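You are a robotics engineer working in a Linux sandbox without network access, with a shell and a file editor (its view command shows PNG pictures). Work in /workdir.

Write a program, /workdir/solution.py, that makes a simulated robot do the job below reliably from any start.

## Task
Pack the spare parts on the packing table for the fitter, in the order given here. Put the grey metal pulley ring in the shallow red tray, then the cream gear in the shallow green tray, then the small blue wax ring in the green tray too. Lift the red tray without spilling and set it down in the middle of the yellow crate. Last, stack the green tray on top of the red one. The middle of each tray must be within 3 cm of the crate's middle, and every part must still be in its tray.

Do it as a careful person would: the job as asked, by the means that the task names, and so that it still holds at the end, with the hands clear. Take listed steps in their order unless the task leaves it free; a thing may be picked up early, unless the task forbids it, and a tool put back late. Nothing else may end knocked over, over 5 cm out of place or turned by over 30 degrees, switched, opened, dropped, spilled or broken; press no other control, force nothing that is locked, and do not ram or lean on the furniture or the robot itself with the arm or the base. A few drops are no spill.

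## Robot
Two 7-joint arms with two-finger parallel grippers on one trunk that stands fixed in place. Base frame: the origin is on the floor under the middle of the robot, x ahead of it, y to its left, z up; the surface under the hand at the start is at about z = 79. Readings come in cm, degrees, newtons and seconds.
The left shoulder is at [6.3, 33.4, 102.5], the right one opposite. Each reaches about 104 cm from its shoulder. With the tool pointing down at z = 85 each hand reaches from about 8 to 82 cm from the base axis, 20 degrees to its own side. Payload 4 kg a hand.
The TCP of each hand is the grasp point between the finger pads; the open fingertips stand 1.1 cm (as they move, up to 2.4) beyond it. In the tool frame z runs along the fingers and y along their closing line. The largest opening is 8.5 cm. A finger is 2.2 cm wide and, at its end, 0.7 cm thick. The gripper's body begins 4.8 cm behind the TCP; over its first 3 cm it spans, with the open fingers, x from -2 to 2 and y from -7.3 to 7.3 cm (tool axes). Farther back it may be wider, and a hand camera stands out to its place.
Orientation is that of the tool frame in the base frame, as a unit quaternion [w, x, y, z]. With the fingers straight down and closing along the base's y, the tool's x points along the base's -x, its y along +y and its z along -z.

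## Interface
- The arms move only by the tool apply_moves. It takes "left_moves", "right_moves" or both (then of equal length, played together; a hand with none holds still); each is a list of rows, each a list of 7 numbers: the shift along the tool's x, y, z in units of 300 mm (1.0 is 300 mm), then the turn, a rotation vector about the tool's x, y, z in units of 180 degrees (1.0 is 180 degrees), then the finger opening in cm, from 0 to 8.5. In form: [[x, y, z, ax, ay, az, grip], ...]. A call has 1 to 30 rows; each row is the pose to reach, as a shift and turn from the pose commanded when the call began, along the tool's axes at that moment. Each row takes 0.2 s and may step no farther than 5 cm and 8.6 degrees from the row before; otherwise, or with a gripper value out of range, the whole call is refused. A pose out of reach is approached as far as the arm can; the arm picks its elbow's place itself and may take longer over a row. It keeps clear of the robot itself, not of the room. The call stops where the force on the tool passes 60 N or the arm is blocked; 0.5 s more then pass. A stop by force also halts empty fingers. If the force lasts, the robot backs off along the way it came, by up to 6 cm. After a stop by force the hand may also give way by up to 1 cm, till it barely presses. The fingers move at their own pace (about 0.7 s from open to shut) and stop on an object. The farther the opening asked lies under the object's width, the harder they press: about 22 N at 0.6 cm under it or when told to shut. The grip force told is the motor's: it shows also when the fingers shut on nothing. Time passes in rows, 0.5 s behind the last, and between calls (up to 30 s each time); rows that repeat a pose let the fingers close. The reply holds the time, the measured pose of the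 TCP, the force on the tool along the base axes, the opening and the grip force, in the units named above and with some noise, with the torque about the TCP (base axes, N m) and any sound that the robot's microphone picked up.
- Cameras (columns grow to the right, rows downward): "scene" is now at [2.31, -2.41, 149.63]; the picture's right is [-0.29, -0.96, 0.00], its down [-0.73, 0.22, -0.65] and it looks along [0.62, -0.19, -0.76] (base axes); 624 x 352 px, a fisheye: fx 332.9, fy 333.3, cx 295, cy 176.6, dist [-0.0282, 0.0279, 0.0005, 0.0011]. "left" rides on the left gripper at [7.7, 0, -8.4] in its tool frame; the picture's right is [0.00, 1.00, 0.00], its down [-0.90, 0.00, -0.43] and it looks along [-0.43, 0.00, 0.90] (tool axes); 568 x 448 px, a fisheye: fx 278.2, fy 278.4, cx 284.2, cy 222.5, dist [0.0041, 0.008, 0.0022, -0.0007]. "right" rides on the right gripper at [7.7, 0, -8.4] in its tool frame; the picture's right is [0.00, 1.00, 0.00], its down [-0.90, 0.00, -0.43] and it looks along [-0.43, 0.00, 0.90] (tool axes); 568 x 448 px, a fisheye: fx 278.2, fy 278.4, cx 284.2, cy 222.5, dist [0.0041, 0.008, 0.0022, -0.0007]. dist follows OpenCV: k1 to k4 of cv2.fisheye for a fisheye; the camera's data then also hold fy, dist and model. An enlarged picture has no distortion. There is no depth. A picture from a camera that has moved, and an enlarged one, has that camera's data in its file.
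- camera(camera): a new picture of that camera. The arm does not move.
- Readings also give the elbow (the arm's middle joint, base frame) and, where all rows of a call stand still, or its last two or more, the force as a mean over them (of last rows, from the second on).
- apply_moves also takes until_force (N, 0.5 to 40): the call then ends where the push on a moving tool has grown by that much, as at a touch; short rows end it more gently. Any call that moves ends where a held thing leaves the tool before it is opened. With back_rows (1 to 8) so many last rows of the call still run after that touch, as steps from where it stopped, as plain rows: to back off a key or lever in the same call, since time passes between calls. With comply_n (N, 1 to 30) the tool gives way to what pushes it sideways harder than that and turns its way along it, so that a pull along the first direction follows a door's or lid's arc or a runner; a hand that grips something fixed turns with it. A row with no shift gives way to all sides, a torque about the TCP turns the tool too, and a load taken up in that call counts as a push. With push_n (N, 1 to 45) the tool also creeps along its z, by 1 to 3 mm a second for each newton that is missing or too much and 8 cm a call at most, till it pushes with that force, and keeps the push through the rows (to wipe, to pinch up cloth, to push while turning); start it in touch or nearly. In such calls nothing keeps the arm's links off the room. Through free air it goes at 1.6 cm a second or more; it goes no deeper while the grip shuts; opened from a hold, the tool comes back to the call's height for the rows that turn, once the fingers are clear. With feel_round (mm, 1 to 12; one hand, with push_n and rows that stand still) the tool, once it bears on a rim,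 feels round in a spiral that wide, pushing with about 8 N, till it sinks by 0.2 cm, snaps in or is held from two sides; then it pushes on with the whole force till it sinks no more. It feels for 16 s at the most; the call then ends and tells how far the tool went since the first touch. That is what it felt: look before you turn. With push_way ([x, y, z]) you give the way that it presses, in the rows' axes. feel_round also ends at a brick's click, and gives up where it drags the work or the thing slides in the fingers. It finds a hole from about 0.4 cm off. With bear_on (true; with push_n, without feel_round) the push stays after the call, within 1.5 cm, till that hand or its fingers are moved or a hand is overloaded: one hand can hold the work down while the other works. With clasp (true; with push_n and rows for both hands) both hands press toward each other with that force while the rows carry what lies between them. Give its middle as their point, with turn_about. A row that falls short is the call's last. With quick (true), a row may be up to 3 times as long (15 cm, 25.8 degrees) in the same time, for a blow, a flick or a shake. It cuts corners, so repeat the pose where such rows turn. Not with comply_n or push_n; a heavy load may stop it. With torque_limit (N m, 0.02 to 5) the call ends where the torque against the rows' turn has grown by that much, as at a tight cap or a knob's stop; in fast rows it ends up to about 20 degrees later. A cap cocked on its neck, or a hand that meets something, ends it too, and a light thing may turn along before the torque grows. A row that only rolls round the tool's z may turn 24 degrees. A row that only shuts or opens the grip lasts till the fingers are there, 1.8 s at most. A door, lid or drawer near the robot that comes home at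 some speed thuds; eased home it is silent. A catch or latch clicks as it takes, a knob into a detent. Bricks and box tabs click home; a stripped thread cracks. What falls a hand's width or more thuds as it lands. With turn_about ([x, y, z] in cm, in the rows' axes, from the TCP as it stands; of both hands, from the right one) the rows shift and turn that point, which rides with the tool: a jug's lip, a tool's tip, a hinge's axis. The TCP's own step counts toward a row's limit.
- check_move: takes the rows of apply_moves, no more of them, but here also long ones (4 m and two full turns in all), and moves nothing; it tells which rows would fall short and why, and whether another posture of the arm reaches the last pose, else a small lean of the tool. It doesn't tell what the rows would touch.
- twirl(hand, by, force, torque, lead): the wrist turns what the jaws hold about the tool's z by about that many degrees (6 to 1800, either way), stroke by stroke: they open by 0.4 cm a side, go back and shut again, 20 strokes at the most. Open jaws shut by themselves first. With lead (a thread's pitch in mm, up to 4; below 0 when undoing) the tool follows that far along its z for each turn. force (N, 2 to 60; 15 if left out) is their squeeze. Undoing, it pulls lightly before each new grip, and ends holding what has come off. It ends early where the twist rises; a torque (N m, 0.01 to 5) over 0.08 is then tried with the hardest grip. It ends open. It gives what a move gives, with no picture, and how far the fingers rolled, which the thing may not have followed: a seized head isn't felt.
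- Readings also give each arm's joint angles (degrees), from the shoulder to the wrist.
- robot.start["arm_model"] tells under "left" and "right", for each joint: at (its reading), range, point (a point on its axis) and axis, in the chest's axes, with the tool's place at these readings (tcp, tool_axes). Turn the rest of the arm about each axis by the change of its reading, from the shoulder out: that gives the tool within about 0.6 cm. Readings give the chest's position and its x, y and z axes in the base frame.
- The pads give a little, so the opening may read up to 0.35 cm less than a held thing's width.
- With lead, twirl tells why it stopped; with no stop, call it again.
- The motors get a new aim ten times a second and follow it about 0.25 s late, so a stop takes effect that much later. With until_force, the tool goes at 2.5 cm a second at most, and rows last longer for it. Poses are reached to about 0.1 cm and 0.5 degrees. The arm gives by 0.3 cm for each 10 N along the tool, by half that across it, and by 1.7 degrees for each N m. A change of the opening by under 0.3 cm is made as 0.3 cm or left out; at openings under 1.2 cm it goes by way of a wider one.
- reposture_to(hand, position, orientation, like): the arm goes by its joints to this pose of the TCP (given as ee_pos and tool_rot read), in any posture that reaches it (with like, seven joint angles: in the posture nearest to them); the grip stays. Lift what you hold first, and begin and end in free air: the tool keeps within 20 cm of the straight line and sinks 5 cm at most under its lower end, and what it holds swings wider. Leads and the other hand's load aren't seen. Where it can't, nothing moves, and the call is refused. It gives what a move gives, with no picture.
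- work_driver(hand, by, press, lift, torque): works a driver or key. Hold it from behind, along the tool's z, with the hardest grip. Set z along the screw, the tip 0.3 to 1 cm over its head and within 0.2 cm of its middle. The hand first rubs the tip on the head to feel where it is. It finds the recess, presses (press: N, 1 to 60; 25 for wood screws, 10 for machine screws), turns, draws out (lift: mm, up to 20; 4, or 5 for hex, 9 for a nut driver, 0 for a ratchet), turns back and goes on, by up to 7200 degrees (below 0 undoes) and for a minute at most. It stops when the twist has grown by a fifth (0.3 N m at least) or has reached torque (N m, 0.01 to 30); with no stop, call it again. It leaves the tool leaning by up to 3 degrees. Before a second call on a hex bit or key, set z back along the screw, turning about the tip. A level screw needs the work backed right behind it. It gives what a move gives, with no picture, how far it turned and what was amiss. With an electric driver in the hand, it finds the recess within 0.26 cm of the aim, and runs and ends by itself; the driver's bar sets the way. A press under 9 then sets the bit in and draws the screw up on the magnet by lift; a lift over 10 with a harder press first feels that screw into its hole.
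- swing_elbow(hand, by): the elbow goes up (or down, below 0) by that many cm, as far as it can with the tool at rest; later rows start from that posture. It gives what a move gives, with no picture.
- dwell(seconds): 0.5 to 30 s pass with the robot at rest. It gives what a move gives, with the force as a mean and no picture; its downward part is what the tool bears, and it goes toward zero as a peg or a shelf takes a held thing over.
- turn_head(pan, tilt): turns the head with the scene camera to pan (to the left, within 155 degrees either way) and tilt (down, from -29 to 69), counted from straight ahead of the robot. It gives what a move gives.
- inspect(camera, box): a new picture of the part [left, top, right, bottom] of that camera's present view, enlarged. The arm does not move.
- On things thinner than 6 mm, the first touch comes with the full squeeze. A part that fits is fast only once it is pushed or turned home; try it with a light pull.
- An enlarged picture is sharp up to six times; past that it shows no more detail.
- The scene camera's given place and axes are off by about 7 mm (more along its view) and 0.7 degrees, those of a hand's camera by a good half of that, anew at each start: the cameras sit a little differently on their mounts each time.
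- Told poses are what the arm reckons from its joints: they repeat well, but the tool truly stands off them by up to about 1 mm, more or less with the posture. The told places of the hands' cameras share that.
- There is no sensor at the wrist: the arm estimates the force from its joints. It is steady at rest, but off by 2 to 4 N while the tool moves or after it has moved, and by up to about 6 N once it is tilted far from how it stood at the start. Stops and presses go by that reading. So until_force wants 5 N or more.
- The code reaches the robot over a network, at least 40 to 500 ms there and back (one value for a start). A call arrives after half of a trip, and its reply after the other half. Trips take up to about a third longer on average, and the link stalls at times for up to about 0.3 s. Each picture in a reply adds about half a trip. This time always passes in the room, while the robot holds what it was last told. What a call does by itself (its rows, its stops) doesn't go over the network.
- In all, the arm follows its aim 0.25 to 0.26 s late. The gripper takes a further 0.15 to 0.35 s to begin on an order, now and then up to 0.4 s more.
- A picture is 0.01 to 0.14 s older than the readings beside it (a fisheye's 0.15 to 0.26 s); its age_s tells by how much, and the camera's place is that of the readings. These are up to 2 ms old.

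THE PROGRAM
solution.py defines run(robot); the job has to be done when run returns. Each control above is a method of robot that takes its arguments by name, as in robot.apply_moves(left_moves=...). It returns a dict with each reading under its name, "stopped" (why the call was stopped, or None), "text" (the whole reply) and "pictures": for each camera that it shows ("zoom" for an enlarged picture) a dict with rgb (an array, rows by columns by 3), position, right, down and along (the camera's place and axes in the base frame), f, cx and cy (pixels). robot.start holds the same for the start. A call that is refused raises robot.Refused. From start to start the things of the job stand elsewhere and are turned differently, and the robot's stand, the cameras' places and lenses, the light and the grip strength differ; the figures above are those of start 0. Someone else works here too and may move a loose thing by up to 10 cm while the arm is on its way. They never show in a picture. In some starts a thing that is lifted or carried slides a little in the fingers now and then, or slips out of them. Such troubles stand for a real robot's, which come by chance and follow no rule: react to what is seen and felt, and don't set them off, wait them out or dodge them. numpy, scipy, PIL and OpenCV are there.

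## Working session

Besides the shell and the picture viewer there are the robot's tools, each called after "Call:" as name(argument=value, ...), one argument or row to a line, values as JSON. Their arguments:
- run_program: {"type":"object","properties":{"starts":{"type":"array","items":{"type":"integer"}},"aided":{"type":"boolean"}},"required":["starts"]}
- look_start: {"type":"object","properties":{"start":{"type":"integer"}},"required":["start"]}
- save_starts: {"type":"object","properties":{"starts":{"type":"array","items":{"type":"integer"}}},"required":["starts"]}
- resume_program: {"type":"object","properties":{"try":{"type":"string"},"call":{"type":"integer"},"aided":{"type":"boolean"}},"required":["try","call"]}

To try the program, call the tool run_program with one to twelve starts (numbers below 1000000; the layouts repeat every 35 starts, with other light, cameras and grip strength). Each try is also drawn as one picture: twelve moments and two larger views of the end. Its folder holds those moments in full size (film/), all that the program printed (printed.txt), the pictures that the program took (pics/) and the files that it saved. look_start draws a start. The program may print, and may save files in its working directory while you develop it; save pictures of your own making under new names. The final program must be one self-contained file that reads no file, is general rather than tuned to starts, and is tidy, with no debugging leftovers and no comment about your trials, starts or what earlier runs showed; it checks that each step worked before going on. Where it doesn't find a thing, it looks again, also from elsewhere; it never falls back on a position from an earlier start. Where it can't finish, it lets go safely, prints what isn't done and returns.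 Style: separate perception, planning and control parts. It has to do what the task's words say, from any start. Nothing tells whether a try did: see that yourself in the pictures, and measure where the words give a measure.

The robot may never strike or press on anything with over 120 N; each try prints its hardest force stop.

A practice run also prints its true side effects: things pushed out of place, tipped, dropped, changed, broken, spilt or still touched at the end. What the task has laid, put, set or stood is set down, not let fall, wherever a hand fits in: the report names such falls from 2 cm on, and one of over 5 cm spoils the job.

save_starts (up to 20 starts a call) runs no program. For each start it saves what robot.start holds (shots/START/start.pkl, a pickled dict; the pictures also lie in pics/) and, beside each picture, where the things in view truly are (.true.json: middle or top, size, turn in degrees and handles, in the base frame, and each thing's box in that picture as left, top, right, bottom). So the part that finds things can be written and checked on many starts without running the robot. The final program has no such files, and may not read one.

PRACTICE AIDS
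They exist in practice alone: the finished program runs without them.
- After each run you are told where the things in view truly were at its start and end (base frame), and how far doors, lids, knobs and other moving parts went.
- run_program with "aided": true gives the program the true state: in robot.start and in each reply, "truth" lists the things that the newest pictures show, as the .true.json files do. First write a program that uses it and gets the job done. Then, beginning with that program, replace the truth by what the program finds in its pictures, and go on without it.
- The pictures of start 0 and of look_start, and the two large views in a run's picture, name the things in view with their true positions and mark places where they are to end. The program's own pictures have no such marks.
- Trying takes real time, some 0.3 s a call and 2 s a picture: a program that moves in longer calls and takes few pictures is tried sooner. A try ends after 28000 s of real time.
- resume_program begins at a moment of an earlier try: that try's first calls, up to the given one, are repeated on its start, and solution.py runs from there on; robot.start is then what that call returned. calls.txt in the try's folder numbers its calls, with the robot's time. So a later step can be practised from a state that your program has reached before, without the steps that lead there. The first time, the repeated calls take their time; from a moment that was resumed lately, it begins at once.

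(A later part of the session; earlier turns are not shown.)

Call:
run_program(
  starts=[8,25,13,32],
  aided=true,
)

```text
start 8: the program ran to its end; ended at 291 s after 117 calls; force stops 0; side effects: none; picture: runs/009_start8/film.png
truly, at the start (base frame, cm): bare pulley middle [69.1, 12.1, 80.0], turned -9.0 degrees; failed sample tray top [46.9, 26.5, 79.4], turned -90.0 degrees; nylon change gear middle [72.4, -38.8, 80.1], turned 140.0 degrees; passed sample tray top [41.7, -63.5, 79.4], turned -90.0 degrees; wax ring middle [29.6, -28.7, 79.8], turned -134.0 degrees; failed sample tray middle [46.9, 26.5, 80.7], turned -90.0 degrees; steamed yarn crate top [49.0, -14.3, 79.4], turned -90.0 degrees; passed sample tray middle [41.7, -63.5, 80.7], turned -90.0 degrees; steamed yarn crate middle [49.0, -14.3, 84.0], turned -90.0 degrees
truly, at the end (base frame, cm): bare pulley middle [49.2, -14.4, 80.8], turned -138.0 degrees; failed sample tray top [49.0, -14.3, 79.8], turned -90.0 degrees; nylon change gear middle [49.0, -11.4, 84.4], turned 90.0 degrees; passed sample tray top [48.9, -14.4, 83.3], turned -90.0 degrees; wax ring middle [49.0, -18.4, 84.1], turned 151.0 degrees; failed sample tray middle [49.0, -14.3, 81.1], turned -90.0 degrees; steamed yarn crate top [49.0, -14.3, 79.4], turned -90.0 degrees; passed sample tray middle [48.9, -14.4, 84.6], turned -90.0 degrees
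el 30) w 1.20 gf 31 F [-0.3, -0.5, -0.4]  
#107 t270.2 R rows 30 -> [44.51 -8.74 96.03] h-180 tilt1 roll -38 (model -32) w 1.15 gf 31 F [2.6, -0.9, -1.9]  
#108 t271.4 R rows 1 -> [44.57 -8.78 96.1 ] h-180 tilt1 roll -38 (model -32) w 1.15 gf 31 F [2.1, -1.5, -1.9]  
#109 camera {'camera': 'right'}
#110 camera {'camera': 'scene'}
     in hand green tray: shift [-0.03 -0.11  0.03] turn [ 1.   -0.68 -0.13] tilt 1.8 ERR [0.15 0.07 0.07] yaw 0.3 truetilt 2 scores [(np.float64(0.76), [8, 4, 10, 13]), (np.float64(0.5), [4, 13, 10, 10])]
       sight yellow crate by scene score 0.73 seen [28 27 21 19] range 86 ERR [ 0.1  -0.14  0.  ] yaw 0.2 truetilt 0
     spot yellow crate by scene: [ 49.1  -14.44  79.  ] h90.2 tilt0.0 ERR [ 0.1  -0.14  0.  ] yaw 0.2 truetilt 0  cpu 0.1
       sight red tray by right score 0.99 seen [16  5  5 21] range 26 ERR [-0.   -0.01  0.05] yaw 0.1 truetilt 0
     spot red tray by right: [ 49.   -14.31  79.4 ] h90.1 tilt0.0 ERR [-0.   -0.01  0.05] yaw 0.1 truetilt 0  cpu 0.1
#111 t275.0 R rows 6 -> [49.06 -4.19 95.84] h-180 tilt1 roll -42 (model -35) w 1.15 gf 30 F [-0.6, -2.3, -2.5]  
#112 t277.2 R rows 6 -> [48.95 -4.23 89.22] h180 tilt1 roll -43 (model -35) w 1.20 gf 31 F [0.5, -0.2, -1.2]  
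#113 t280.0 R rows 9 G -> [49.04 -4.16 86.23] h-180 tilt1 roll -43 (model -34) w 1.15 gf 31 F [1.3, -1.7, 0.4] STOP 
#114 t281.7 R rows 1 -> [49.04 -4.16 86.23] h-180 tilt1 roll -43 (model -34) w 3.00 gf 0 F [1.4, -1.5, -0.4]  
#115 t285.1 R rows 12 -> [ 47.12 -15.11 103.37] h-156 tilt0 roll -6 (model 0) w 3.00 gf 0 F [-0.5, 1.1, -0.3]  
#116 camera {'camera': 'right'}
       sight green tray by right score 0.98 seen [16 16 22 21] range 29 ERR [ 0.04 -0.    0.05] yaw 0.2 truetilt 0
     spot green tray by right: [ 48.94 -14.4   82.9 ] h90.2 tilt0.0 ERR [ 0.04 -0.    0.05] yaw 0.2 truetilt 0  cpu 0.1
     spot gear by right: [ 48.99 -11.43  83.3 ] h-0.0 tilt0.0 ERR [-0.01 -0.03  0.  ] truetilt 0 [0.92, 0.95, 0.91, 0.92] cpu 0.2
     spot wax ring by right: [ 48.99 -18.38  83.3 ] h-0.0 tilt0.0 ERR [-0.01  0.02  0.  ] truetilt 0 [0.9, 0.85, 0.9, 0.92] cpu 0.2
#117 t290.8 R rows 18 -> [ 27.93 -52.05 105.96] h135 tilt0 roll -5 (model -4) w 3.00 gf 0 F [0.9, -0.3, -0.2]  
END bare pulley [49.2, -14.4, 80.8] -138.0 0
END nylon change gear [49.0, -11.4, 84.4] 90.0 0
END wax ring [49.0, -18.4, 84.1] 151.0 0
END failed sample tray [49.0, -14.3, 81.1] -90.0 0
END passed sample tray [48.9, -14.4, 84.6] -90.0 0
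END steamed yarn crate [49.0, -14.3, 84.0] -90.0 0

start 25: the program ran to its end; ended at 395 s after 169 calls; force stops 0; side effects: none; picture: runs/009_start25/film.png
truly, at the start (base frame, cm): bare pulley middle [90.9, 27.9, 80.0], turned 167.0 degrees; failed sample tray top [28.1, 47.1, 79.4], turned -90.0 degrees; nylon change gear middle [80.8, -32.4, 80.1], turned -83.0 degrees; passed sample tray top [58.4, -45.4, 79.4], turned -90.0 degrees; wax ring middle [35.3, -20.9, 79.8], turned -94.0 degrees; failed sample tray middle [28.1, 47.1, 80.7], turned -90.0 degrees; steamed yarn crate top [43.7, 5.9, 79.4], turned 91.0 degrees; passed sample tray middle [58.4, -45.4, 80.7], turned -90.0 degrees; cartridge fuse middle [70.8, 42.0, 79.5], turned -90.0 degrees; steamed yarn crate middle [43.7, 5.9, 84.0], turned 91.0 degrees; rust yarn ball middle [83.1, 53.9, 83.9]
truly, at the end (base frame, cm): bare pulley middle [43.6, 5.9, 80.8], turned -42.0 degrees; failed sample tray top [43.6, 5.9, 79.8], turned -90.0 degrees; nylon change gear middle [57.6, -42.8, 80.5], turned -108.0 degrees; passed sample tray top [58.1, -46.0, 79.4], turned -88.0 degrees; wax ring middle [58.1, -49.7, 80.2], turned -121.0 degrees; failed sample tray middle [43.6, 5.9, 81.1], turned -90.0 degrees; steamed yarn crate top [43.7, 5.9, 79.4], turned 91.0 degrees; passed sample tray middle [58.1, -46.0, 80.7], turned -88.0 degrees
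3 truetilt 0  cpu 0.1
     spot gear by right: [ 57.62 -42.65  79.4 ] h-0.0 tilt0.0 ERR [0.02 0.05 0.  ] truetilt 0 [0.9, 0.92, 0.9, 0.91] cpu 0.2
     spot wax ring by right: [ 58.02 -49.6   79.4 ] h-0.0 tilt0.0 ERR [0.02 0.1  0.  ] truetilt 0 [0.89, 0.92, 0.89, 0.93] cpu 0.2
     plan green tray: right at [ 58.36 -56.06  82.3 ] h-178 tilt0 open 3.0 room 7.9 clutter 7118 cpu 0.0
#158 t365.4 R rows 10 -> [ 58.34 -56.03  87.3 ] h-178 tilt0 roll -16 (model 25) w 2.96 gf 0 F [1.2, 0.2, -1.8]  
#159 camera {'camera': 'right'}
       sight green tray by right score 0.97 seen [14 15 15 20] range 21 ERR [ 0.09 -0.14  0.05] yaw -0.4 truetilt 0
     spot green tray by right: [ 58.09 -46.04  79.  ] h91.6 tilt0.0 ERR [ 0.09 -0.14  0.05] yaw -0.4 truetilt 0  cpu 0.1
#160 t368.6 R rows 12 G -> [ 58.39 -56.32  82.3 ] h-178 tilt0 roll -17 (model 26) w 2.96 gf 0 F [1.9, 0.1, -1.7]  
#161 t369.7 R rows 1 -> [ 58.38 -56.3   82.33] h-178 tilt0 roll -17 (model 26) w 1.17 gf 37 F [1.8, 0.3, -1.7]  
#162 t376.3 R rows 30 -> [ 50.1  -10.32  95.48] h-179 tilt0 roll -70 (model -26) w 1.17 gf 37 F [2.3, -0.4, -2.4]  
#163 t377.8 R rows 9 -> [43.74 -3.41 95.45] h-180 tilt0 roll -82 (model -38) w 1.17 gf 36 F [1.6, 1.3, -0.6]  ['right hand out of reach, approached as far as the arm can: row 5 (row 5: joint 1 at its end (1 is at the shoulder); short by 1.6 cm and 0.0 degrees)']
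green tray: the right arm fell short of a pose
Stopping: the green tray could not be put in its place
#164 t378.6 R rows 1 -> [43.77 -3.42 95.46] h-180 tilt0 roll -82 (model -38) w 1.17 gf 37 F [1.6, 1.3, -0.6]  
#165 t385.1 R rows 30 -> [ 58.52 -56.16  91.26] h-178 tilt0 roll -14 (model 25) w 1.20 gf 36 F [2.1, -0.4, -4.1]  
#166 t386.5 R rows 4 -> [ 58.5  -56.18  87.24] h-178 tilt0 roll -16 (model 25) w 1.20 gf 36 F [3.2, 0.0, -1.4]  
#167 t389.7 R rows 13 G -> [ 58.4  -56.19  82.31] h-178 tilt1 roll -17 (model 26) w 1.17 gf 37 F [1.5, 0.3, -0.1] STOP 
#168 t391.1 R rows 1 -> [ 58.4  -56.18  82.31] h-178 tilt0 roll -17 (model 26) w 2.96 gf 0 F [2.1, 0.2, -0.7]  
#169 t395.2 R rows 18 -> [ 27.95 -52.14 106.04] h135 tilt0 roll -55 (model -4) w 2.96 gf 0 F [1.8, 0.3, 0.1]  
Not done: the green tray is not in its place at the red tray
END bare pulley [43.6, 5.9, 80.8] -42.0 0
END nylon change gear [57.6, -42.8, 80.5] -108.0 0
END wax ring [58.1, -49.7, 80.2] -121.0 0
END failed sample tray [43.6, 5.9, 81.1] -90.0 0
END passed sample tray [58.1, -46.0, 80.7] -88.0 0
END steamed yarn crate [43.7, 5.9, 84.0] 91.0 0

start 13: the program ran to its end; ended at 257 s after 95 calls; force stops 0; side effects: none; picture: runs/009_start13/film.png
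truly, at the start (base frame, cm): bare pulley middle [91.4, 33.4, 80.0], turned -171.0 degrees; failed sample tray top [47.2, 67.6, 79.4], turned -90.0 degrees; nylon change gear middle [71.0, -21.6, 80.1], turned 124.0 degrees; passed sample tray top [62.9, -44.1, 79.4], turned -90.0 degrees; wax ring middle [37.1, -8.3, 79.8], turned 15.0 degrees; failed sample tray middle [47.2, 67.6, 80.7], turned -90.0 degrees; steamed yarn crate top [52.2, 21.6, 79.4], turned 172.0 degrees; passed sample tray middle [62.9, -44.1, 80.7], turned -90.0 degrees; steamed yarn crate middle [52.2, 21.6, 84.0], turned 172.0 degrees
truly, at the end (base frame, cm): bare pulley middle [52.3, 21.5, 80.8], turned 91.0 degrees; failed sample tray top [52.3, 21.6, 79.8], turned 173.0 degrees; nylon change gear middle [55.3, 21.2, 84.4], turned 176.0 degrees; passed sample tray top [52.3, 21.6, 83.3], turned -7.0 degrees; wax ring middle [48.4, 22.1, 84.1], turned 23.0 degrees; failed sample tray middle [52.3, 21.6, 81.1], turned 173.0 degrees; steamed yarn crate top [52.2, 21.6, 79.4], turned 172.0 degrees; passed sample tray middle [52.3, 21.6, 84.6], turned -7.0 degrees
1.1  11.92 97.05] h-108 tilt0 roll 20 (model 27) w 1.17 gf 31 F [-0.4, -1.6, -1.5]  
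#85 t232.7 R rows 9 -> [45.97 17.8  96.05] h-98 tilt1 roll 24 (model 31) w 1.17 gf 31 F [-1.2, 0.3, -0.6]  
#86 camera {'camera': 'right'}
#87 camera {'camera': 'scene'}
     in hand green tray: shift [ 0.01  0.01 -0.22] turn [ 1.31  1.37 -0.1 ] tilt 2.5 ERR [ 0.06 -0.05  0.24] yaw -0.5 truetilt 2 scores [(np.float64(0.94), [13, 5, 10, 14]), (np.float64(1.0), [4, 0, 19, 0])]
       sight yellow crate by scene score 0.90 seen [23  0 35 25] range 89 ERR [-0.01  0.21  0.  ] yaw 0.5 truetilt 0
     spot yellow crate by scene: [52.19 21.81 79.  ] h172.5 tilt0.0 ERR [-0.01  0.21  0.  ] yaw 0.5 truetilt 0  cpu 0.0
       sight red tray by right score 0.99 seen [15  4  3 23] range 26 ERR [ 0.05 -0.06  0.05] yaw -0.5 truetilt 0
     spot red tray by right: [52.35 21.54 79.4 ] h172.5 tilt0.0 ERR [ 0.05 -0.06  0.05] yaw -0.5 truetilt 0  cpu 0.0
#88 t236.5 R rows 6 -> [42.22 22.78 95.54] h-97 tilt2 roll 20 (model 25) w 1.17 gf 31 F [1.0, -0.4, -2.2]  
#89 t238.6 R rows 6 -> [42.19 22.85 88.94] h-98 tilt2 roll 18 (model 24) w 1.17 gf 31 F [-0.1, -0.1, -1.6]  
#90 t241.5 R rows 9 G -> [42.3  22.97 86.26] h-97 tilt2 roll 17 (model 25) w 1.21 gf 30 F [0.2, 0.2, -0.6] STOP 
#91 t243.3 R rows 1 -> [42.21 22.9  86.24] h-97 tilt2 roll 17 (model 25) w 2.99 gf 0 F [0.6, -0.2, -0.7]  
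#92 t246.9 R rows 13 -> [ 48.13  16.51 102.13] h-130 tilt16 roll -7 (model 0) w 2.99 gf 0 F [-0.7, 0.5, -1.0]  
#93 camera {'camera': 'right'}
       sight green tray by right score 0.93 seen [14 16 20 22] range 30 ERR [ 0.08 -0.1   0.05] yaw -0.1 truetilt 0
     spot green tray by right: [52.38 21.5  82.9 ] h172.9 tilt0.0 ERR [ 0.08 -0.1   0.05] yaw -0.1 truetilt 0  cpu 0.1
     spot gear by right: [55.31 21.11 83.3 ] h-0.0 tilt0.0 ERR [ 0.01 -0.09  0.  ] truetilt 0 [0.92, 0.96, 0.91, 0.92] cpu 0.2
     spot wax ring by right: [48.51 22.06 83.3 ] h-0.0 tilt0.0 ERR [ 0.11 -0.04  0.  ] truetilt 0 [0.91, 0.87, 0.91, 0.94] cpu 0.2
#94 t255.1 R rows 30 -> [ 27.87 -51.9  106.  ] h135 tilt0 roll -5 (model -4) w 2.97 gf 0 F [1.4, 0.9, 1.0]  
#95 t256.2 R rows 1 -> [ 27.9  -51.9  106.04] h135 tilt0 roll -5 (model -4) w 2.99 gf 0 F [1.6, 0.8, 1.0]  
END bare pulley [52.3, 21.5, 80.8] 91.0 0
END nylon change gear [55.3, 21.2, 84.4] 176.0 0
END wax ring [48.4, 22.1, 84.1] 23.0 0
END failed sample tray [52.3, 21.6, 81.1] 173.0 0
END passed sample tray [52.3, 21.6, 84.6] -7.0 0
END steamed yarn crate [52.2, 21.6, 84.0] 172.0 0

start 32: the program ran to its end; ended at 259 s after 125 calls; force stops 0; side effects: set crate was pushed out of place; picture: runs/009_start32/film.png
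truly, at the start (base frame, cm): bare pulley middle [58.0, 16.1, 80.0], turned -74.0 degrees; failed sample tray top [36.8, 26.1, 79.4], turned -90.0 degrees; nylon change gear middle [74.2, -70.6, 80.1], turned 44.0 degrees; passed sample tray top [54.4, -52.0, 79.4], turned -90.0 degrees; wax ring middle [33.2, -47.6, 79.8], turned 87.0 degrees; failed sample tray middle [36.8, 26.1, 80.7], turned -90.0 degrees; steamed yarn crate top [50.7, -18.9, 79.4], turned 0.0 degrees; passed sample tray middle [54.4, -52.0, 80.7], turned -90.0 degrees; steamed yarn crate middle [50.7, -18.9, 84.0], turned 0.0 degrees
truly, at the end (base frame, cm): bare pulley middle [47.0, -1.9, 80.8], turned -167.0 degrees; nylon change gear middle [44.8, -1.6, 84.4], turned 134.0 degrees; passed sample tray top [47.0, -1.7, 83.3], turned -3.0 degrees; wax ring middle [39.5, -1.3, 84.1], turned -167.0 degrees; failed sample tray middle [47.0, -1.7, 81.1], turned 177.0 degrees; passed sample tray middle [47.0, -1.7, 84.6], turned -3.0 degrees
2.3 ] h180 tilt0 roll 22 (model 31) w 1.17 gf 39 F [-2.7, 1.8, -0.2]  
#115 t239.0 R rows 30 -> [ 56.88 -14.95  95.69] h-107 tilt0 roll 37 (model 53) w 1.20 gf 38 F [-1.1, 0.5, -1.7]  
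#116 t240.8 R rows 6 -> [52.42 -6.47 95.59] h-93 tilt0 roll 40 (model 57) w 1.20 gf 38 F [-1.0, -1.3, -3.3]  
#117 camera {'camera': 'right'}
#118 camera {'camera': 'scene'}
     in hand green tray: shift [ 0.05 -0.01  1.49] turn [-1.63  0.33 -0.07] tilt 1.7 ERR [0.07 0.09 0.04] yaw 0.2 truetilt 2 scores [(np.float64(0.91), [7, 13, 12, 17]), (np.float64(0.97), [15, 2, 22, 22])]
       sight yellow crate by scene score 0.87 seen [10 20 42 11] range 82 ERR [-0.01  0.03  0.  ] yaw -0.1 truetilt 0
     spot yellow crate by scene: [46.79 -1.57 79.  ] h-3.1 tilt0.0 ERR [-0.01  0.03  0.  ] yaw -0.1 truetilt 0  cpu 0.1
       sight red tray by right score 0.90 seen [17  5 22  4] range 25 ERR [ 0.07 -0.07  0.05] yaw 0.0 truetilt 0
     spot red tray by right: [47.07 -1.77 79.4 ] h-3.0 tilt0.0 ERR [ 0.07 -0.07  0.05] yaw 0.0 truetilt 0  cpu 0.1
#119 t243.2 R rows 6 -> [57.27 -2.33 97.18] h-93 tilt2 roll 42 (model 57) w 1.20 gf 38 F [-1.3, -1.3, -2.1]  
#120 t245.0 R rows 6 -> [57.3  -2.39 90.76] h-93 tilt2 roll 41 (model 57) w 1.20 gf 38 F [-1.9, -0.5, -2.0]  
#121 t247.8 R rows 10 G -> [57.39 -2.31 87.76] h-93 tilt2 roll 40 (model 56) w 1.20 gf 38 F [-1.1, 0.5, -1.0] STOP 
#122 t249.2 R rows 1 -> [57.31 -2.31 87.78] h-93 tilt2 roll 40 (model 56) w 3.03 gf 0 F [-1.0, 0.7, -2.4]  
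#123 t252.8 R rows 15 -> [ 45.53  -2.87 103.38] h-143 tilt0 roll -11 (model 0) w 3.03 gf 0 F [-0.9, 0.4, -0.5]  
#124 camera {'camera': 'right'}
       sight green tray by right score 1.00 seen [16 15 23 23] range 29 ERR [0.01 0.   0.05] yaw -0.3 truetilt 0
     spot green tray by right: [47.01 -1.7  82.9 ] h176.7 tilt0.0 ERR [0.01 0.   0.05] yaw -0.3 truetilt 0  cpu 0.1
     spot gear by right: [44.76 -1.58 83.3 ] h-0.0 tilt0.0 ERR [-0.04  0.02  0.  ] truetilt 0 [0.9, 0.95, 0.92, 0.93] cpu 0.2
     spot wax ring by right: [39.51 -1.38 83.3 ] h-0.0 tilt0.0 ERR [ 0.01 -0.08  0.  ] truetilt 0 [0.76, 0.76, 0.76, 0.84] cpu 0.2
#125 t258.5 R rows 22 -> [ 27.83 -51.84 106.08] h135 tilt0 roll -4 (model -4) w 3.03 gf 0 F [-1.1, 2.1, 0.0]  
END bare pulley [47.0, -1.9, 80.8] -167.0 0
END nylon change gear [44.8, -1.6, 84.4] 134.0 0
END wax ring [39.5, -1.3, 84.1] -167.0 0
END failed sample tray [47.0, -1.7, 81.1] 177.0 0
END passed sample tray [47.0, -1.7, 84.6] -3.0 0
END steamed yarn crate [46.8, -1.6, 84.0] -3.0 0
```

```bash
cd /workdir && wc -l src/*.py dev/log.py && cat src/a_head.py src/b_see.py
```

```text
  136 src/a_head.py
  364 src/b_see.py
  124 src/c_world.py
  260 src/d_plan.py
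   89 src/e_control.py
  256 src/f_job.py
  107 dev/log.py
 1336 total
"""Packs three spare parts into two trays and stacks the trays in the crate.

Lengths are in cm and angles in degrees, in the robot's base frame. The file has five parts:
the things of the job, perception, planning, control, and the job that ties them together.
"""
import itertools
from collections import Counter
from dataclasses import dataclass

import cv2
import numpy as np
from scipy.optimize import least_squares
from scipy.spatial import cKDTree
from scipy.spatial.transform import Rotation

# ======================================================================================
# Geometry and the things of the job
# ======================================================================================

TABLE_Z = 79.0
TABLE_FRONT, ROBOT_FRONT = 28.0, 14.0          # the table surely begins by this x; the robot ends at that one
WORK_AREA = ((14.0, 122.0), (-100.0, 100.0))   # the x and y ranges in which things are sought
UP = np.array([0.0, 0.0, 1.0])
HANDS = ("left", "right")


def turn(vector):
    """The rotation matrix of a rotation vector."""
    return cv2.Rodrigues(np.radians(np.asarray(vector, float)))[0]


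def turn_vector(matrix):
    return Rotation.from_matrix(matrix).as_rotvec(degrees=True)


def wrap(angle, period=360.0):
    return (angle + period / 2) % period - period / 2


def length(vectors):
    return np.linalg.norm(vectors, axis=-1)


class Pose:
    """A rigid placement: a position p and a rotation matrix R."""

    def __init__(self, p=(0, 0, 0), R=np.eye(3)):
        self.p = np.asarray(p, float)
        self.R = np.asarray(R, float)

    @classmethod
    def level(cls, x, y, z, heading):
        return cls((x, y, z), turn((0, 0, heading)))

    def __matmul__(self, other):
        return Pose(self.place(other.p), self.R @ other.R)

    def inverse(self):
        return Pose(-self.p @ self.R, self.R.T)

    def place(self, points):
        return np.asarray(points) @ self.R.T + self.p

    def local(self, points):
        return (np.asarray(points) - self.p) @ self.R

    def nudged(self, change):
        """This pose after a shift and a turn (six numbers) along its own axes."""
        return self @ Pose(change[:3], turn(change[3:]))

    def raised(self, by):
        return Pose(self.p + by * UP, self.R)

    @property
    def heading(self):
        """The turn about the vertical, told by the pose's y axis."""
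        return np.degrees(np.arctan2(-self.R[0, 1], self.R[1, 1]))

    @property
    def tilt(self):
        return np.degrees(np.arccos(min(1.0, abs(self.R[2, 2]))))


WALL, LIP, LIP_DEPTH = 0.4, 0.8, 0.8   # of trays and crate; the floor is as thick as the wall


@dataclass(frozen=True, eq=False)
class Box:
    """An open box with a lip round its top. Its pose is the middle of its underside, x along it."""
    name: str
    half: tuple       # half the length and the width over the walls
    height: float
    colour: object    # tells its pixels from their red, green and blue, with the table as white

    @property
    def profile(self):
        """The corners of a wall's cross-section that can form the outline: (outward, up)."""
        return np.array([(LIP - 0.06, self.height - 0.06), (LIP - 0.06, self.height - LIP_DEPTH), (0, 0.05)])


@dataclass(frozen=True, eq=False)
class Part:
    """A round part that lies flat. Its place is the middle of its underside."""
    name: str
    radius: float
    height: float
    circles: tuple    # radii of the edges on its top
    face: tuple       # the radii between which its colour shows
    hole: float       # radius of a hole that looks dark, if it has one
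    colour: tuple     # brightness, warmth and tint of the face, with the table as white
    spot: float       # how far from the middle of its tray it is laid


RED = Box("red tray", (10.0, 7.0), 3.5, lambda r, g, b: (r > 0.2) & (np.maximum(g, b) < 0.29 * r))
GREEN = Box("green tray", (10.0, 7.0), 3.5, lambda r, g, b: (g > 0.15) & (r < 0.45 * g) & (b < 0.7 * g))
CRATE = Box("yellow crate", (20.0, 13.0), 10.0,
            lambda r, g, b: (r > 0.3) & (g > 0.55 * r) & (g < r) & (b < 0.35 * g))
BOXES = (CRATE, RED, GREEN)

PULLEY = Part("pulley ring", 4.0, 2.0, (4.0, 2.27), (2.6, 3.5), 0.0, (0.70, -0.10, -0.01), 0.0)
GEAR = Part("gear", 3.15, 2.2, (0.8,), (1.1, 2.4), 0.6, (0.85, 0.115, 0.03), 3.0)
WAX = Part("wax ring", 2.0, 1.6, (2.0, 0.6), (0.9, 1.6), 0.45, (0.90, -0.36, 0.02), 3.9)
PARTS = (PULLEY, GEAR, WAX)


GOALS = {PULLEY: RED, GEAR: GREEN, WAX: GREEN, RED: CRATE, GREEN: RED}   # in the order of the job
CENTRE_TOLERANCE = 2.4   # for a tray's middle in the crate, less than allowed by what a camera may err


def seat(thing, box):
    """How high above a box's underside a thing rests: on its floor or, if too large, on its rim."""
    return box.height if thing in BOXES and thing.half >= box.half else WALL


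def has_moved(old, new):
    return length(new.p - old.p) > 1.5 or length(turn_vector(old.R.T @ new.R)) > 6

# ======================================================================================
# Perception
# ======================================================================================

def disc(radius):
    size = 2 * int(round(radius)) + 1
    return cv2.getStructuringElement(cv2.MORPH_ELLIPSE, (size, size))


def grown(mask, radius):
    return cv2.dilate(mask.astype(np.uint8), disc(radius)) > 0


def cleaned(mask, radius):
    """The mask without its specks and thin lines."""
    return cv2.morphologyEx(mask.astype(np.uint8), cv2.MORPH_OPEN, disc(radius)) > 0


def at_the_edge(mask):
    """Those blobs of a mask that reach the picture's edge."""
    _, labels = cv2.connectedComponents(np.pad(mask, 1, constant_values=True).astype(np.uint8))
    return (labels == labels[0, 0])[1:-1, 1:-1]


def sample(image, pixels):
    """The image's values at a grid of pixel positions; zero outside it."""
    return cv2.remap(image, pixels.astype(np.float32), None, cv2.INTER_LINEAR)


def plane_grid(area, z, step):
    """Points on a level plane; rows run along x and columns along y."""
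    x, y = np.meshgrid(*(np.arange(low, high, step) for low, high in area), indexing="ij")
    return np.stack([x, y, np.full_like(x, z)], axis=-1)


def area_around(point, half):
    return [(point[0] - half, point[0] + half), (point[1] - half, point[1] + half)]


class Camera:
    """What is learnt about one camera: its colour cast and how it really sits on its mount."""

    def __init__(self, name):
        self.name = name
        self.cast = None
        self.mount = np.zeros(6)
        self.spread = np.repeat((0.7, 0.7) if name == "scene" else (0.4, 0.4), 3)
        self.calibrated = False


class View:
    """One picture, balanced so that the table is white, with its camera's geometry."""

    def __init__(self, camera, picture, limbs):
        self.camera = camera
        self.told = Pose(picture["position"], Rotation.from_matrix(
            np.array([picture["right"], picture["down"], picture["along"]]).T).as_matrix())
        self.focal = np.array([picture["f"], picture.get("fy", picture["f"])])
        self.centre = np.array([picture["cx"], picture["cy"]])
        self.angles = np.linspace(0, 1.5, 600)
        if "dist" in picture:
            self.radii = self.angles * np.polyval([*picture["dist"][::-1], 1], self.angles ** 2)
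        else:
            self.radii = np.tan(self.angles)
        raw = np.asarray(picture["rgb"], np.float32)
        self.size = np.array(raw.shape[1::-1])
        on_limbs = self._cover(limbs)
        self.rgb = self._balance(raw, on_limbs)
        smooth = cv2.GaussianBlur(self.rgb, (0, 0), 0.8)
        self.brightness = smooth.max(axis=2)
        self.saturation = 1 - smooth.min(axis=2) / (self.brightness + 1e-3)
        self.hidden = on_limbs | at_the_edge(cleaned(self.brightness < 0.2, 4))   # the black fingers and corners
        self.patches = {box: self._patch(box, box.colour(*np.moveaxis(smooth, 2, 0))) for box in BOXES}
        self._outlines = {}

    @property
    def pose(self):
        return self.told.nudged(self.camera.mount)

    def project(self, points):
        local = self.pose.local(points)
        off_axis = length(local[..., :2]) + 1e-9
        radius = np.interp(np.arctan2(off_axis, local[..., 2]), self.angles, self.radii)
        return self.centre + self.focal * local[..., :2] * (radius / off_axis)[..., None]

    def rays(self, pixels):
        """Unit directions, in the camera's axes, of the rays through these pixels."""
        flat = (pixels - self.centre) / self.focal
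        radius = length(flat) + 1e-9
        angle = np.interp(radius, self.radii, self.angles)
        return np.concatenate([flat * (np.sin(angle) / radius)[..., None], np.cos(angle)[..., None]], axis=-1)

    def on_plane(self, pixels, z):
        pose = self.pose
        rays = self.rays(pixels) @ pose.R.T
        return pose.p + rays * ((z - pose.p[2]) / np.minimum(rays[..., 2], -1e-3))[..., None]

    def lookup(self, mask, pixels):
        """A mask's values at pixel positions; False outside the picture."""
        index = np.round(pixels).astype(int)
        inside = np.all((index >= 0) & (index < self.size), axis=-1)
        index = np.clip(index, 0, self.size - 1)
        return inside & mask[index[..., 1], index[..., 0]]

    def shows(self, points):
        return self.lookup(~self.hidden, self.project(points))

    def _cover(self, balls):
        """The pixels that a set of balls (x, y, z, radius) covers."""
        mask = np.zeros(self.size[::-1], np.uint8)
        local = self.pose.local(balls[:, :3])
        for ball, pixel, ahead, distance in zip(balls, self.project(balls[:, :3]), local[:, 2], length(local)):
            if ahead > 0 and distance > 1.5 * ball[3]:
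                radius = 1.1 * self.focal[0] * np.arcsin(ball[3] / distance)
                cv2.circle(mask, tuple(int(v) for v in pixel), int(radius), 1, -1)
        return mask > 0

    def _balance(self, raw, on_limbs):
        """Takes out the camera's colour cast, which stays, and its exposure, which varies."""
        pixels = self.project(plane_grid(((26, 100), (-65, 65)), TABLE_Z, 1.0)).reshape(-1, 2)
        columns, rows = np.round(pixels[self.lookup(~on_limbs, pixels)]).astype(int).T
        colours = raw[rows, columns] if len(rows) > 200 else raw[::8, ::8].reshape(-1, 3)
        if self.camera.cast is None:
            pale = colours[(colours.min(axis=1) > 0.68 * colours.max(axis=1)) & (colours.min(axis=1) > 70)]
            if (pale.max(axis=1) < 245).sum() > 100:
                pale = pale[pale.max(axis=1) < 245]
            white = np.median(pale, axis=0) if len(pale) else np.ones(3)
            self.camera.cast = (white / white.mean()).astype(np.float32)
        levels = (colours / self.camera.cast).max(axis=1)
        white = np.percentile(levels[levels >= 0.3 * levels.max()], 70)
        return raw / self.camera.cast / np.float32(white)

    def outline(self, box):
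        """Rays, in the camera's axes, to the border of the patch that has the box's colour."""
        if box not in self._outlines:
            in_front = [self.patches[other] for other in BOXES[BOXES.index(box) + 1:]]
            self._outlines[box] = self.rays(self._border(self.patches[box], np.any([self.hidden, *in_front], axis=0)))
        return self._outlines[box]

    def _patch(self, box, mask):
        """The largest blob of the box's colour over the table, with the blobs that lie close by."""
        _, labels, stats, middles = cv2.connectedComponentsWithStats(cleaned(mask, 1).astype(np.uint8))
        places = self.on_plane(middles, TABLE_Z + box.height / 2)[:, :2]
        low, high = np.array(WORK_AREA).T
        areas = stats[:, cv2.CC_STAT_AREA] * np.all((places > low) & (places < high), axis=1)
        areas[0] = 0
        near = length(places - places[areas.argmax()]) < 1.8 * box.half[0]
        return (near & (areas > max(60, 0.03 * areas.max())))[labels]

    def _border(self, patch, hidden):
        """Points on a patch's outer border, to a fraction of a pixel, where nothing hides it."""
        contours, _ = cv2.findContours(patch.astype(np.uint8), cv2.RETR_EXTERNAL, cv2.CHAIN_APPROX_NONE)
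        if not contours:
            return np.zeros((0, 2))
        points = np.concatenate(contours)[:, 0]
        points = points[::max(1, len(points) // 300)]
        soft = cv2.GaussianBlur(cv2.drawContours(np.zeros(patch.shape, np.float32), contours, -1, 1, -1), (0, 0), 2)
        normals = -np.stack([cv2.Sobel(soft, -1, 1, 0), cv2.Sobel(soft, -1, 0, 1)], -1)[points[:, 1], points[:, 0]]
        normals /= length(normals)[:, None] + 1e-9
        steps = np.arange(-1.5, 4.1, 0.25)
        tracks = points[:, None] + steps[:, None] * normals[:, None]
        colours = sample(self.rgb, tracks)
        contrast = colours[:, 0] - colours[:, -1]
        share = np.einsum("nsc,nc->ns", colours - colours[:, -1:], contrast) / (length(contrast)[:, None] ** 2 + 1e-6)
        crossing = steps[0] + 0.25 * (np.clip((share - 0.5) * 4 + 0.5, 0, 1).sum(axis=1) - 0.5)
        clear = self.lookup(~grown(hidden, 2), tracks).all(axis=1) & (length(contrast) > 0.3)
        return (points + crossing[:, None] * normals)[clear]


# ---- trays and crate: their outline is fitted to the border of their colour ----

SIDES = np.array([(1, 0), (-1, 0), (0, 1), (0, -1)])


def side_gaps(box, pose, eye, rays):
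    """How far each ray passes outside each of the box's four sides, and the angle that 1 cm spans there."""
    origin, rays = pose.local(eye.p), rays @ (eye.R.T @ pose.R)
    fall = np.minimum(rays[:, 2], -1e-3)
    outward, heights = box.profile.T
    ranges = (heights[:, None] - origin[2]) / fall
    across = rays[:, :2] @ SIDES.T
    gaps = SIDES @ origin[:2] + ranges[..., None] * across - np.repeat(box.half, 2) - outward[:, None, None]
    return gaps.min(axis=0), -fall[:, None] / np.hypot(fall[:, None], across) / ranges[0][:, None]


def outline_errors(box, pose, view, eye=None):
    """How many pixels each border point lies outside the box's outline, and by which side it lies."""
    gaps, scale = side_gaps(box, pose, eye or view.pose, view.outline(box))
    errors = gaps * scale * view.focal[0]
    return errors.max(axis=1), errors.argmax(axis=1)


def softened(errors, scale):
    """Errors whose squares grow ever more slowly beyond the scale, so that stray points count little."""
    return np.sign(errors) * scale * np.sqrt(np.log1p((errors / scale) ** 2))


def fit_box(box, pose, views, spread, pivot=None):
    """The pose that fits the views best; spread tells how freely it may shift and turn about the pivot."""
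    spread = np.asarray(spread, float)
    free = spread > 0
    pivot = pivot or pose
    offset = pivot.inverse() @ pose

    def changed(values):
        change = np.zeros(6)
        change[free] = values * spread[free]
        return pivot.nudged(change) @ offset

    def residuals(values, scale):
        errors = [softened(outline_errors(box, changed(values), view)[0], scale) for view in views]
        return np.concatenate([*errors, 2 * values])

    values = np.zeros(free.sum())
    for scale in (4.0, 0.8):
        values = least_squares(residuals, values, args=(scale,), method="lm", max_nfev=25 * (len(values) + 1)).x
    return changed(values)


def guess_box(box, view, z):
    """A rough level pose: for each heading the box is pushed up against the border of its colour."""
    eye, best = view.pose, (-np.inf, None)
    for heading in range(0, 180, 3):
        frame = Pose.level(0, 0, z, heading)
        gaps, _ = side_gaps(box, frame, eye, view.outline(box))
        reach = np.percentile(gaps, 97, axis=0)
        for x, y in itertools.product((reach[0], -reach[1]), (reach[2], -reach[3])):
            errors = (gaps - SIDES @ (x, y)).max(axis=1)
            score = np.exp(-(errors / 0.6) ** 2).sum() - 2 * (errors > 1.0).sum()
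            if score > best[0]:
                best = score, frame @ Pose((x, y, 0))
    return best[1]


class Sighting:
    """How well a box's pose agrees with one view."""

    def __init__(self, box, pose, view):
        self.box, self.pose, self.view = box, pose, view
        self.range = length(pose.p - view.pose.p)
        errors, sides = outline_errors(box, pose, view)
        tolerance = 1.5 if view.camera.calibrated else 2.5
        on_edge = np.abs(errors) < tolerance
        self.score = on_edge.mean() - 2 * (errors > 2 * tolerance).mean()
        rays = view.outline(box) @ view.pose.R.T
        drop = (pose.p[2] + box.height - view.pose.p[2]) / np.minimum(rays[:, 2], -1e-3)
        rim = pose.local(view.pose.p + rays * drop[:, None])
        self.seen = np.array([len(np.unique(np.round(rim[on_edge & (sides == side), 1 - side // 2])))
                              for side in range(4)])   # cm of each side that lie on the border

    @property
    def fits(self):
        return self.score > 0.45 and self.seen.sum() >= 10

    @property
    def pinned(self):
        """An end and a flank are seen, so that the box cannot slide either way."""
        return self.fits and min(self.seen[:2].max(), self.seen[2:].max()) >= 5

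    @property
    def certain(self):
        """Enough is seen to tell the box's length from its width, too."""
        return self.pinned and ((self.seen >= 5).sum() >= 3 or self.seen.max() > 2 * self.box.half[1] + 4)


def sight_box(box, view, floor, expected=None):
    """Finds a box; floor tells its height at a place. A part of it will do where it was expected."""
    if len(view.outline(box)) < 30:
        return None
    rise = 0 if view.camera.calibrated else 1

    def standing(pose, shift, twist):
        level = Pose.level(*pose.p[:2], floor(pose.p), pose.heading)
        return Sighting(box, fit_box(box, level, [view], (shift, shift, rise, 0, 0, twist)), view)

    guess = guess_box(box, view, TABLE_Z)
    guess = guess_box(box, view, floor(guess.p))
    fresh = standing(guess, 10, 30)
    if expected is not None:
        followed = standing(expected, 1, 3)
        if followed.pinned and followed.score > fresh.score - 0.1 and length(followed.pose.p - expected.p) < 3:
            fresh = followed
        elif not fresh.certain:
            return None
    elif not fresh.certain:
        return None
    return fresh


def calibrate(sightings):
    """Finds the cameras' mounts by which all sightings agree; returns the boxes' poses, or None if none do."""
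    cameras = list({s.view.camera: None for s in sightings})
    poses = {s.box: Pose.level(*s.pose.p[:2], TABLE_Z, s.pose.heading) for s in sorted(sightings, key=lambda s: -s.range)}

    def unpacked(values):
        mounts = {camera: values[6 * i:6 * i + 6] * camera.spread for i, camera in enumerate(cameras)}
        shifts = values[6 * len(cameras):].reshape(-1, 3)
        return mounts, {box: poses[box].nudged((x, y, 0, 0, 0, a)) for box, (x, y, a) in zip(poses, shifts)}

    def residuals(values, scale):
        mounts, boxes = unpacked(values)
        errors = [outline_errors(s.box, boxes[s.box], s.view, s.view.told.nudged(mounts[s.view.camera]))[0]
                  for s in sightings]
        return np.concatenate([softened(np.concatenate(errors), scale), 4 * values[:6 * len(cameras)]])

    values = np.zeros(6 * len(cameras) + 3 * len(poses))
    for scale in (5.0, 0.8):
        values = least_squares(residuals, values, args=(scale,), method="lm", max_nfev=12 * (len(values) + 1)).x
    mounts, poses = unpacked(values)
    agree = all(np.median(np.abs(outline_errors(s.box, poses[s.box], s.view, s.view.told.nudged(mounts[s.view.camera]))[0])) < 1.0
                for s in sightings)
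    tray_views = Counter(s.view.camera.name for s in sightings if s.box is not CRATE)
    if not agree or min(tray_views[hand] for hand in HANDS) < 3:
        return None
    for camera, mount in mounts.items():
        camera.mount, camera.calibrated = mount, True
    return poses


# ---- the parts: round edges of known size about a face of known colour ----

def part_scores(part, view, grid, step):
    """For each point of a grid at the height of the part's top: how much it looks like the part's middle."""
    pixels = view.project(grid)
    image = sample(view.rgb, pixels)
    visible = view.lookup(~view.hidden, pixels).astype(np.float32)
    reach = np.arange(-int(part.radius / step) - 3, int(part.radius / step) + 4) * step
    x, y = np.meshgrid(reach, reach, indexing="ij")
    radius, angle = np.hypot(x, y), np.arctan2(y, x)

    def mean(values, weights, phase=1):
        return cv2.filter2D(values, -1, (weights * phase / weights.sum()).astype(np.float32))

    blur = max(step, 0.18 if part is GEAR else 0.07)
    smooth = cv2.GaussianBlur(image, (0, 0), 0.8 * blur / step)
    along_x, along_y = (slope * (blur / step) for slope in np.gradient(smooth, axis=(0, 1)))
    usable = cv2.erode(visible, disc(2 * blur / step))
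    weight = usable / ((along_x ** 2 + along_y ** 2).sum(axis=2) + 0.04 ** 2)
    even, odd = (along_x ** 2 - along_y ** 2).sum(axis=2) * weight, 2 * (along_x * along_y).sum(axis=2) * weight
    rings = [np.exp(-0.5 * ((radius - circle) / blur) ** 2) for circle in part.circles]
    roundness = np.mean([mean(even, ring, np.cos(2 * angle)) + mean(odd, ring, np.sin(2 * angle)) for ring in rings], axis=0)

    on_face = (radius > part.face[0]) & (radius < part.face[1])
    red, green, blue = np.moveaxis(mean(image, on_face), 2, 0)
    level = (red + green + blue) / 3 + 1e-3
    brightness, warmth, tint = part.colour
    mismatch = (((level - brightness) / 0.25) ** 2 + (((red - blue) / level - warmth) / (0.04 + 0.35 * abs(warmth))) ** 2
                + (((green - (red + blue) / 2) / level - tint) / 0.12) ** 2)
    score = np.maximum(roundness, 0) * np.exp(-0.5 * mismatch)
    if part.hole:
        score *= np.clip((1 - mean(image.mean(axis=2), radius < part.hole) / level) / 0.25, 0, 1)
    return score * (mean(visible, on_face) > 0.7)


def best_match(part, view, area, floor_z, step):
    """The likeliest place of the part within an area, on a floor at floor_z, and its score."""
    margin = part.radius + 3 * step
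    grid = plane_grid([(low - margin, high + margin) for low, high in area], floor_z + part.height, step)
    inner = (slice(int(margin / step), -int(margin / step)),) * 2
    scores, grid = part_scores(part, view, grid, step)[inner], grid[inner]
    index = np.unravel_index(scores.argmax(), scores.shape)
    return grid[index] - part.height * UP, float(scores[index])
```

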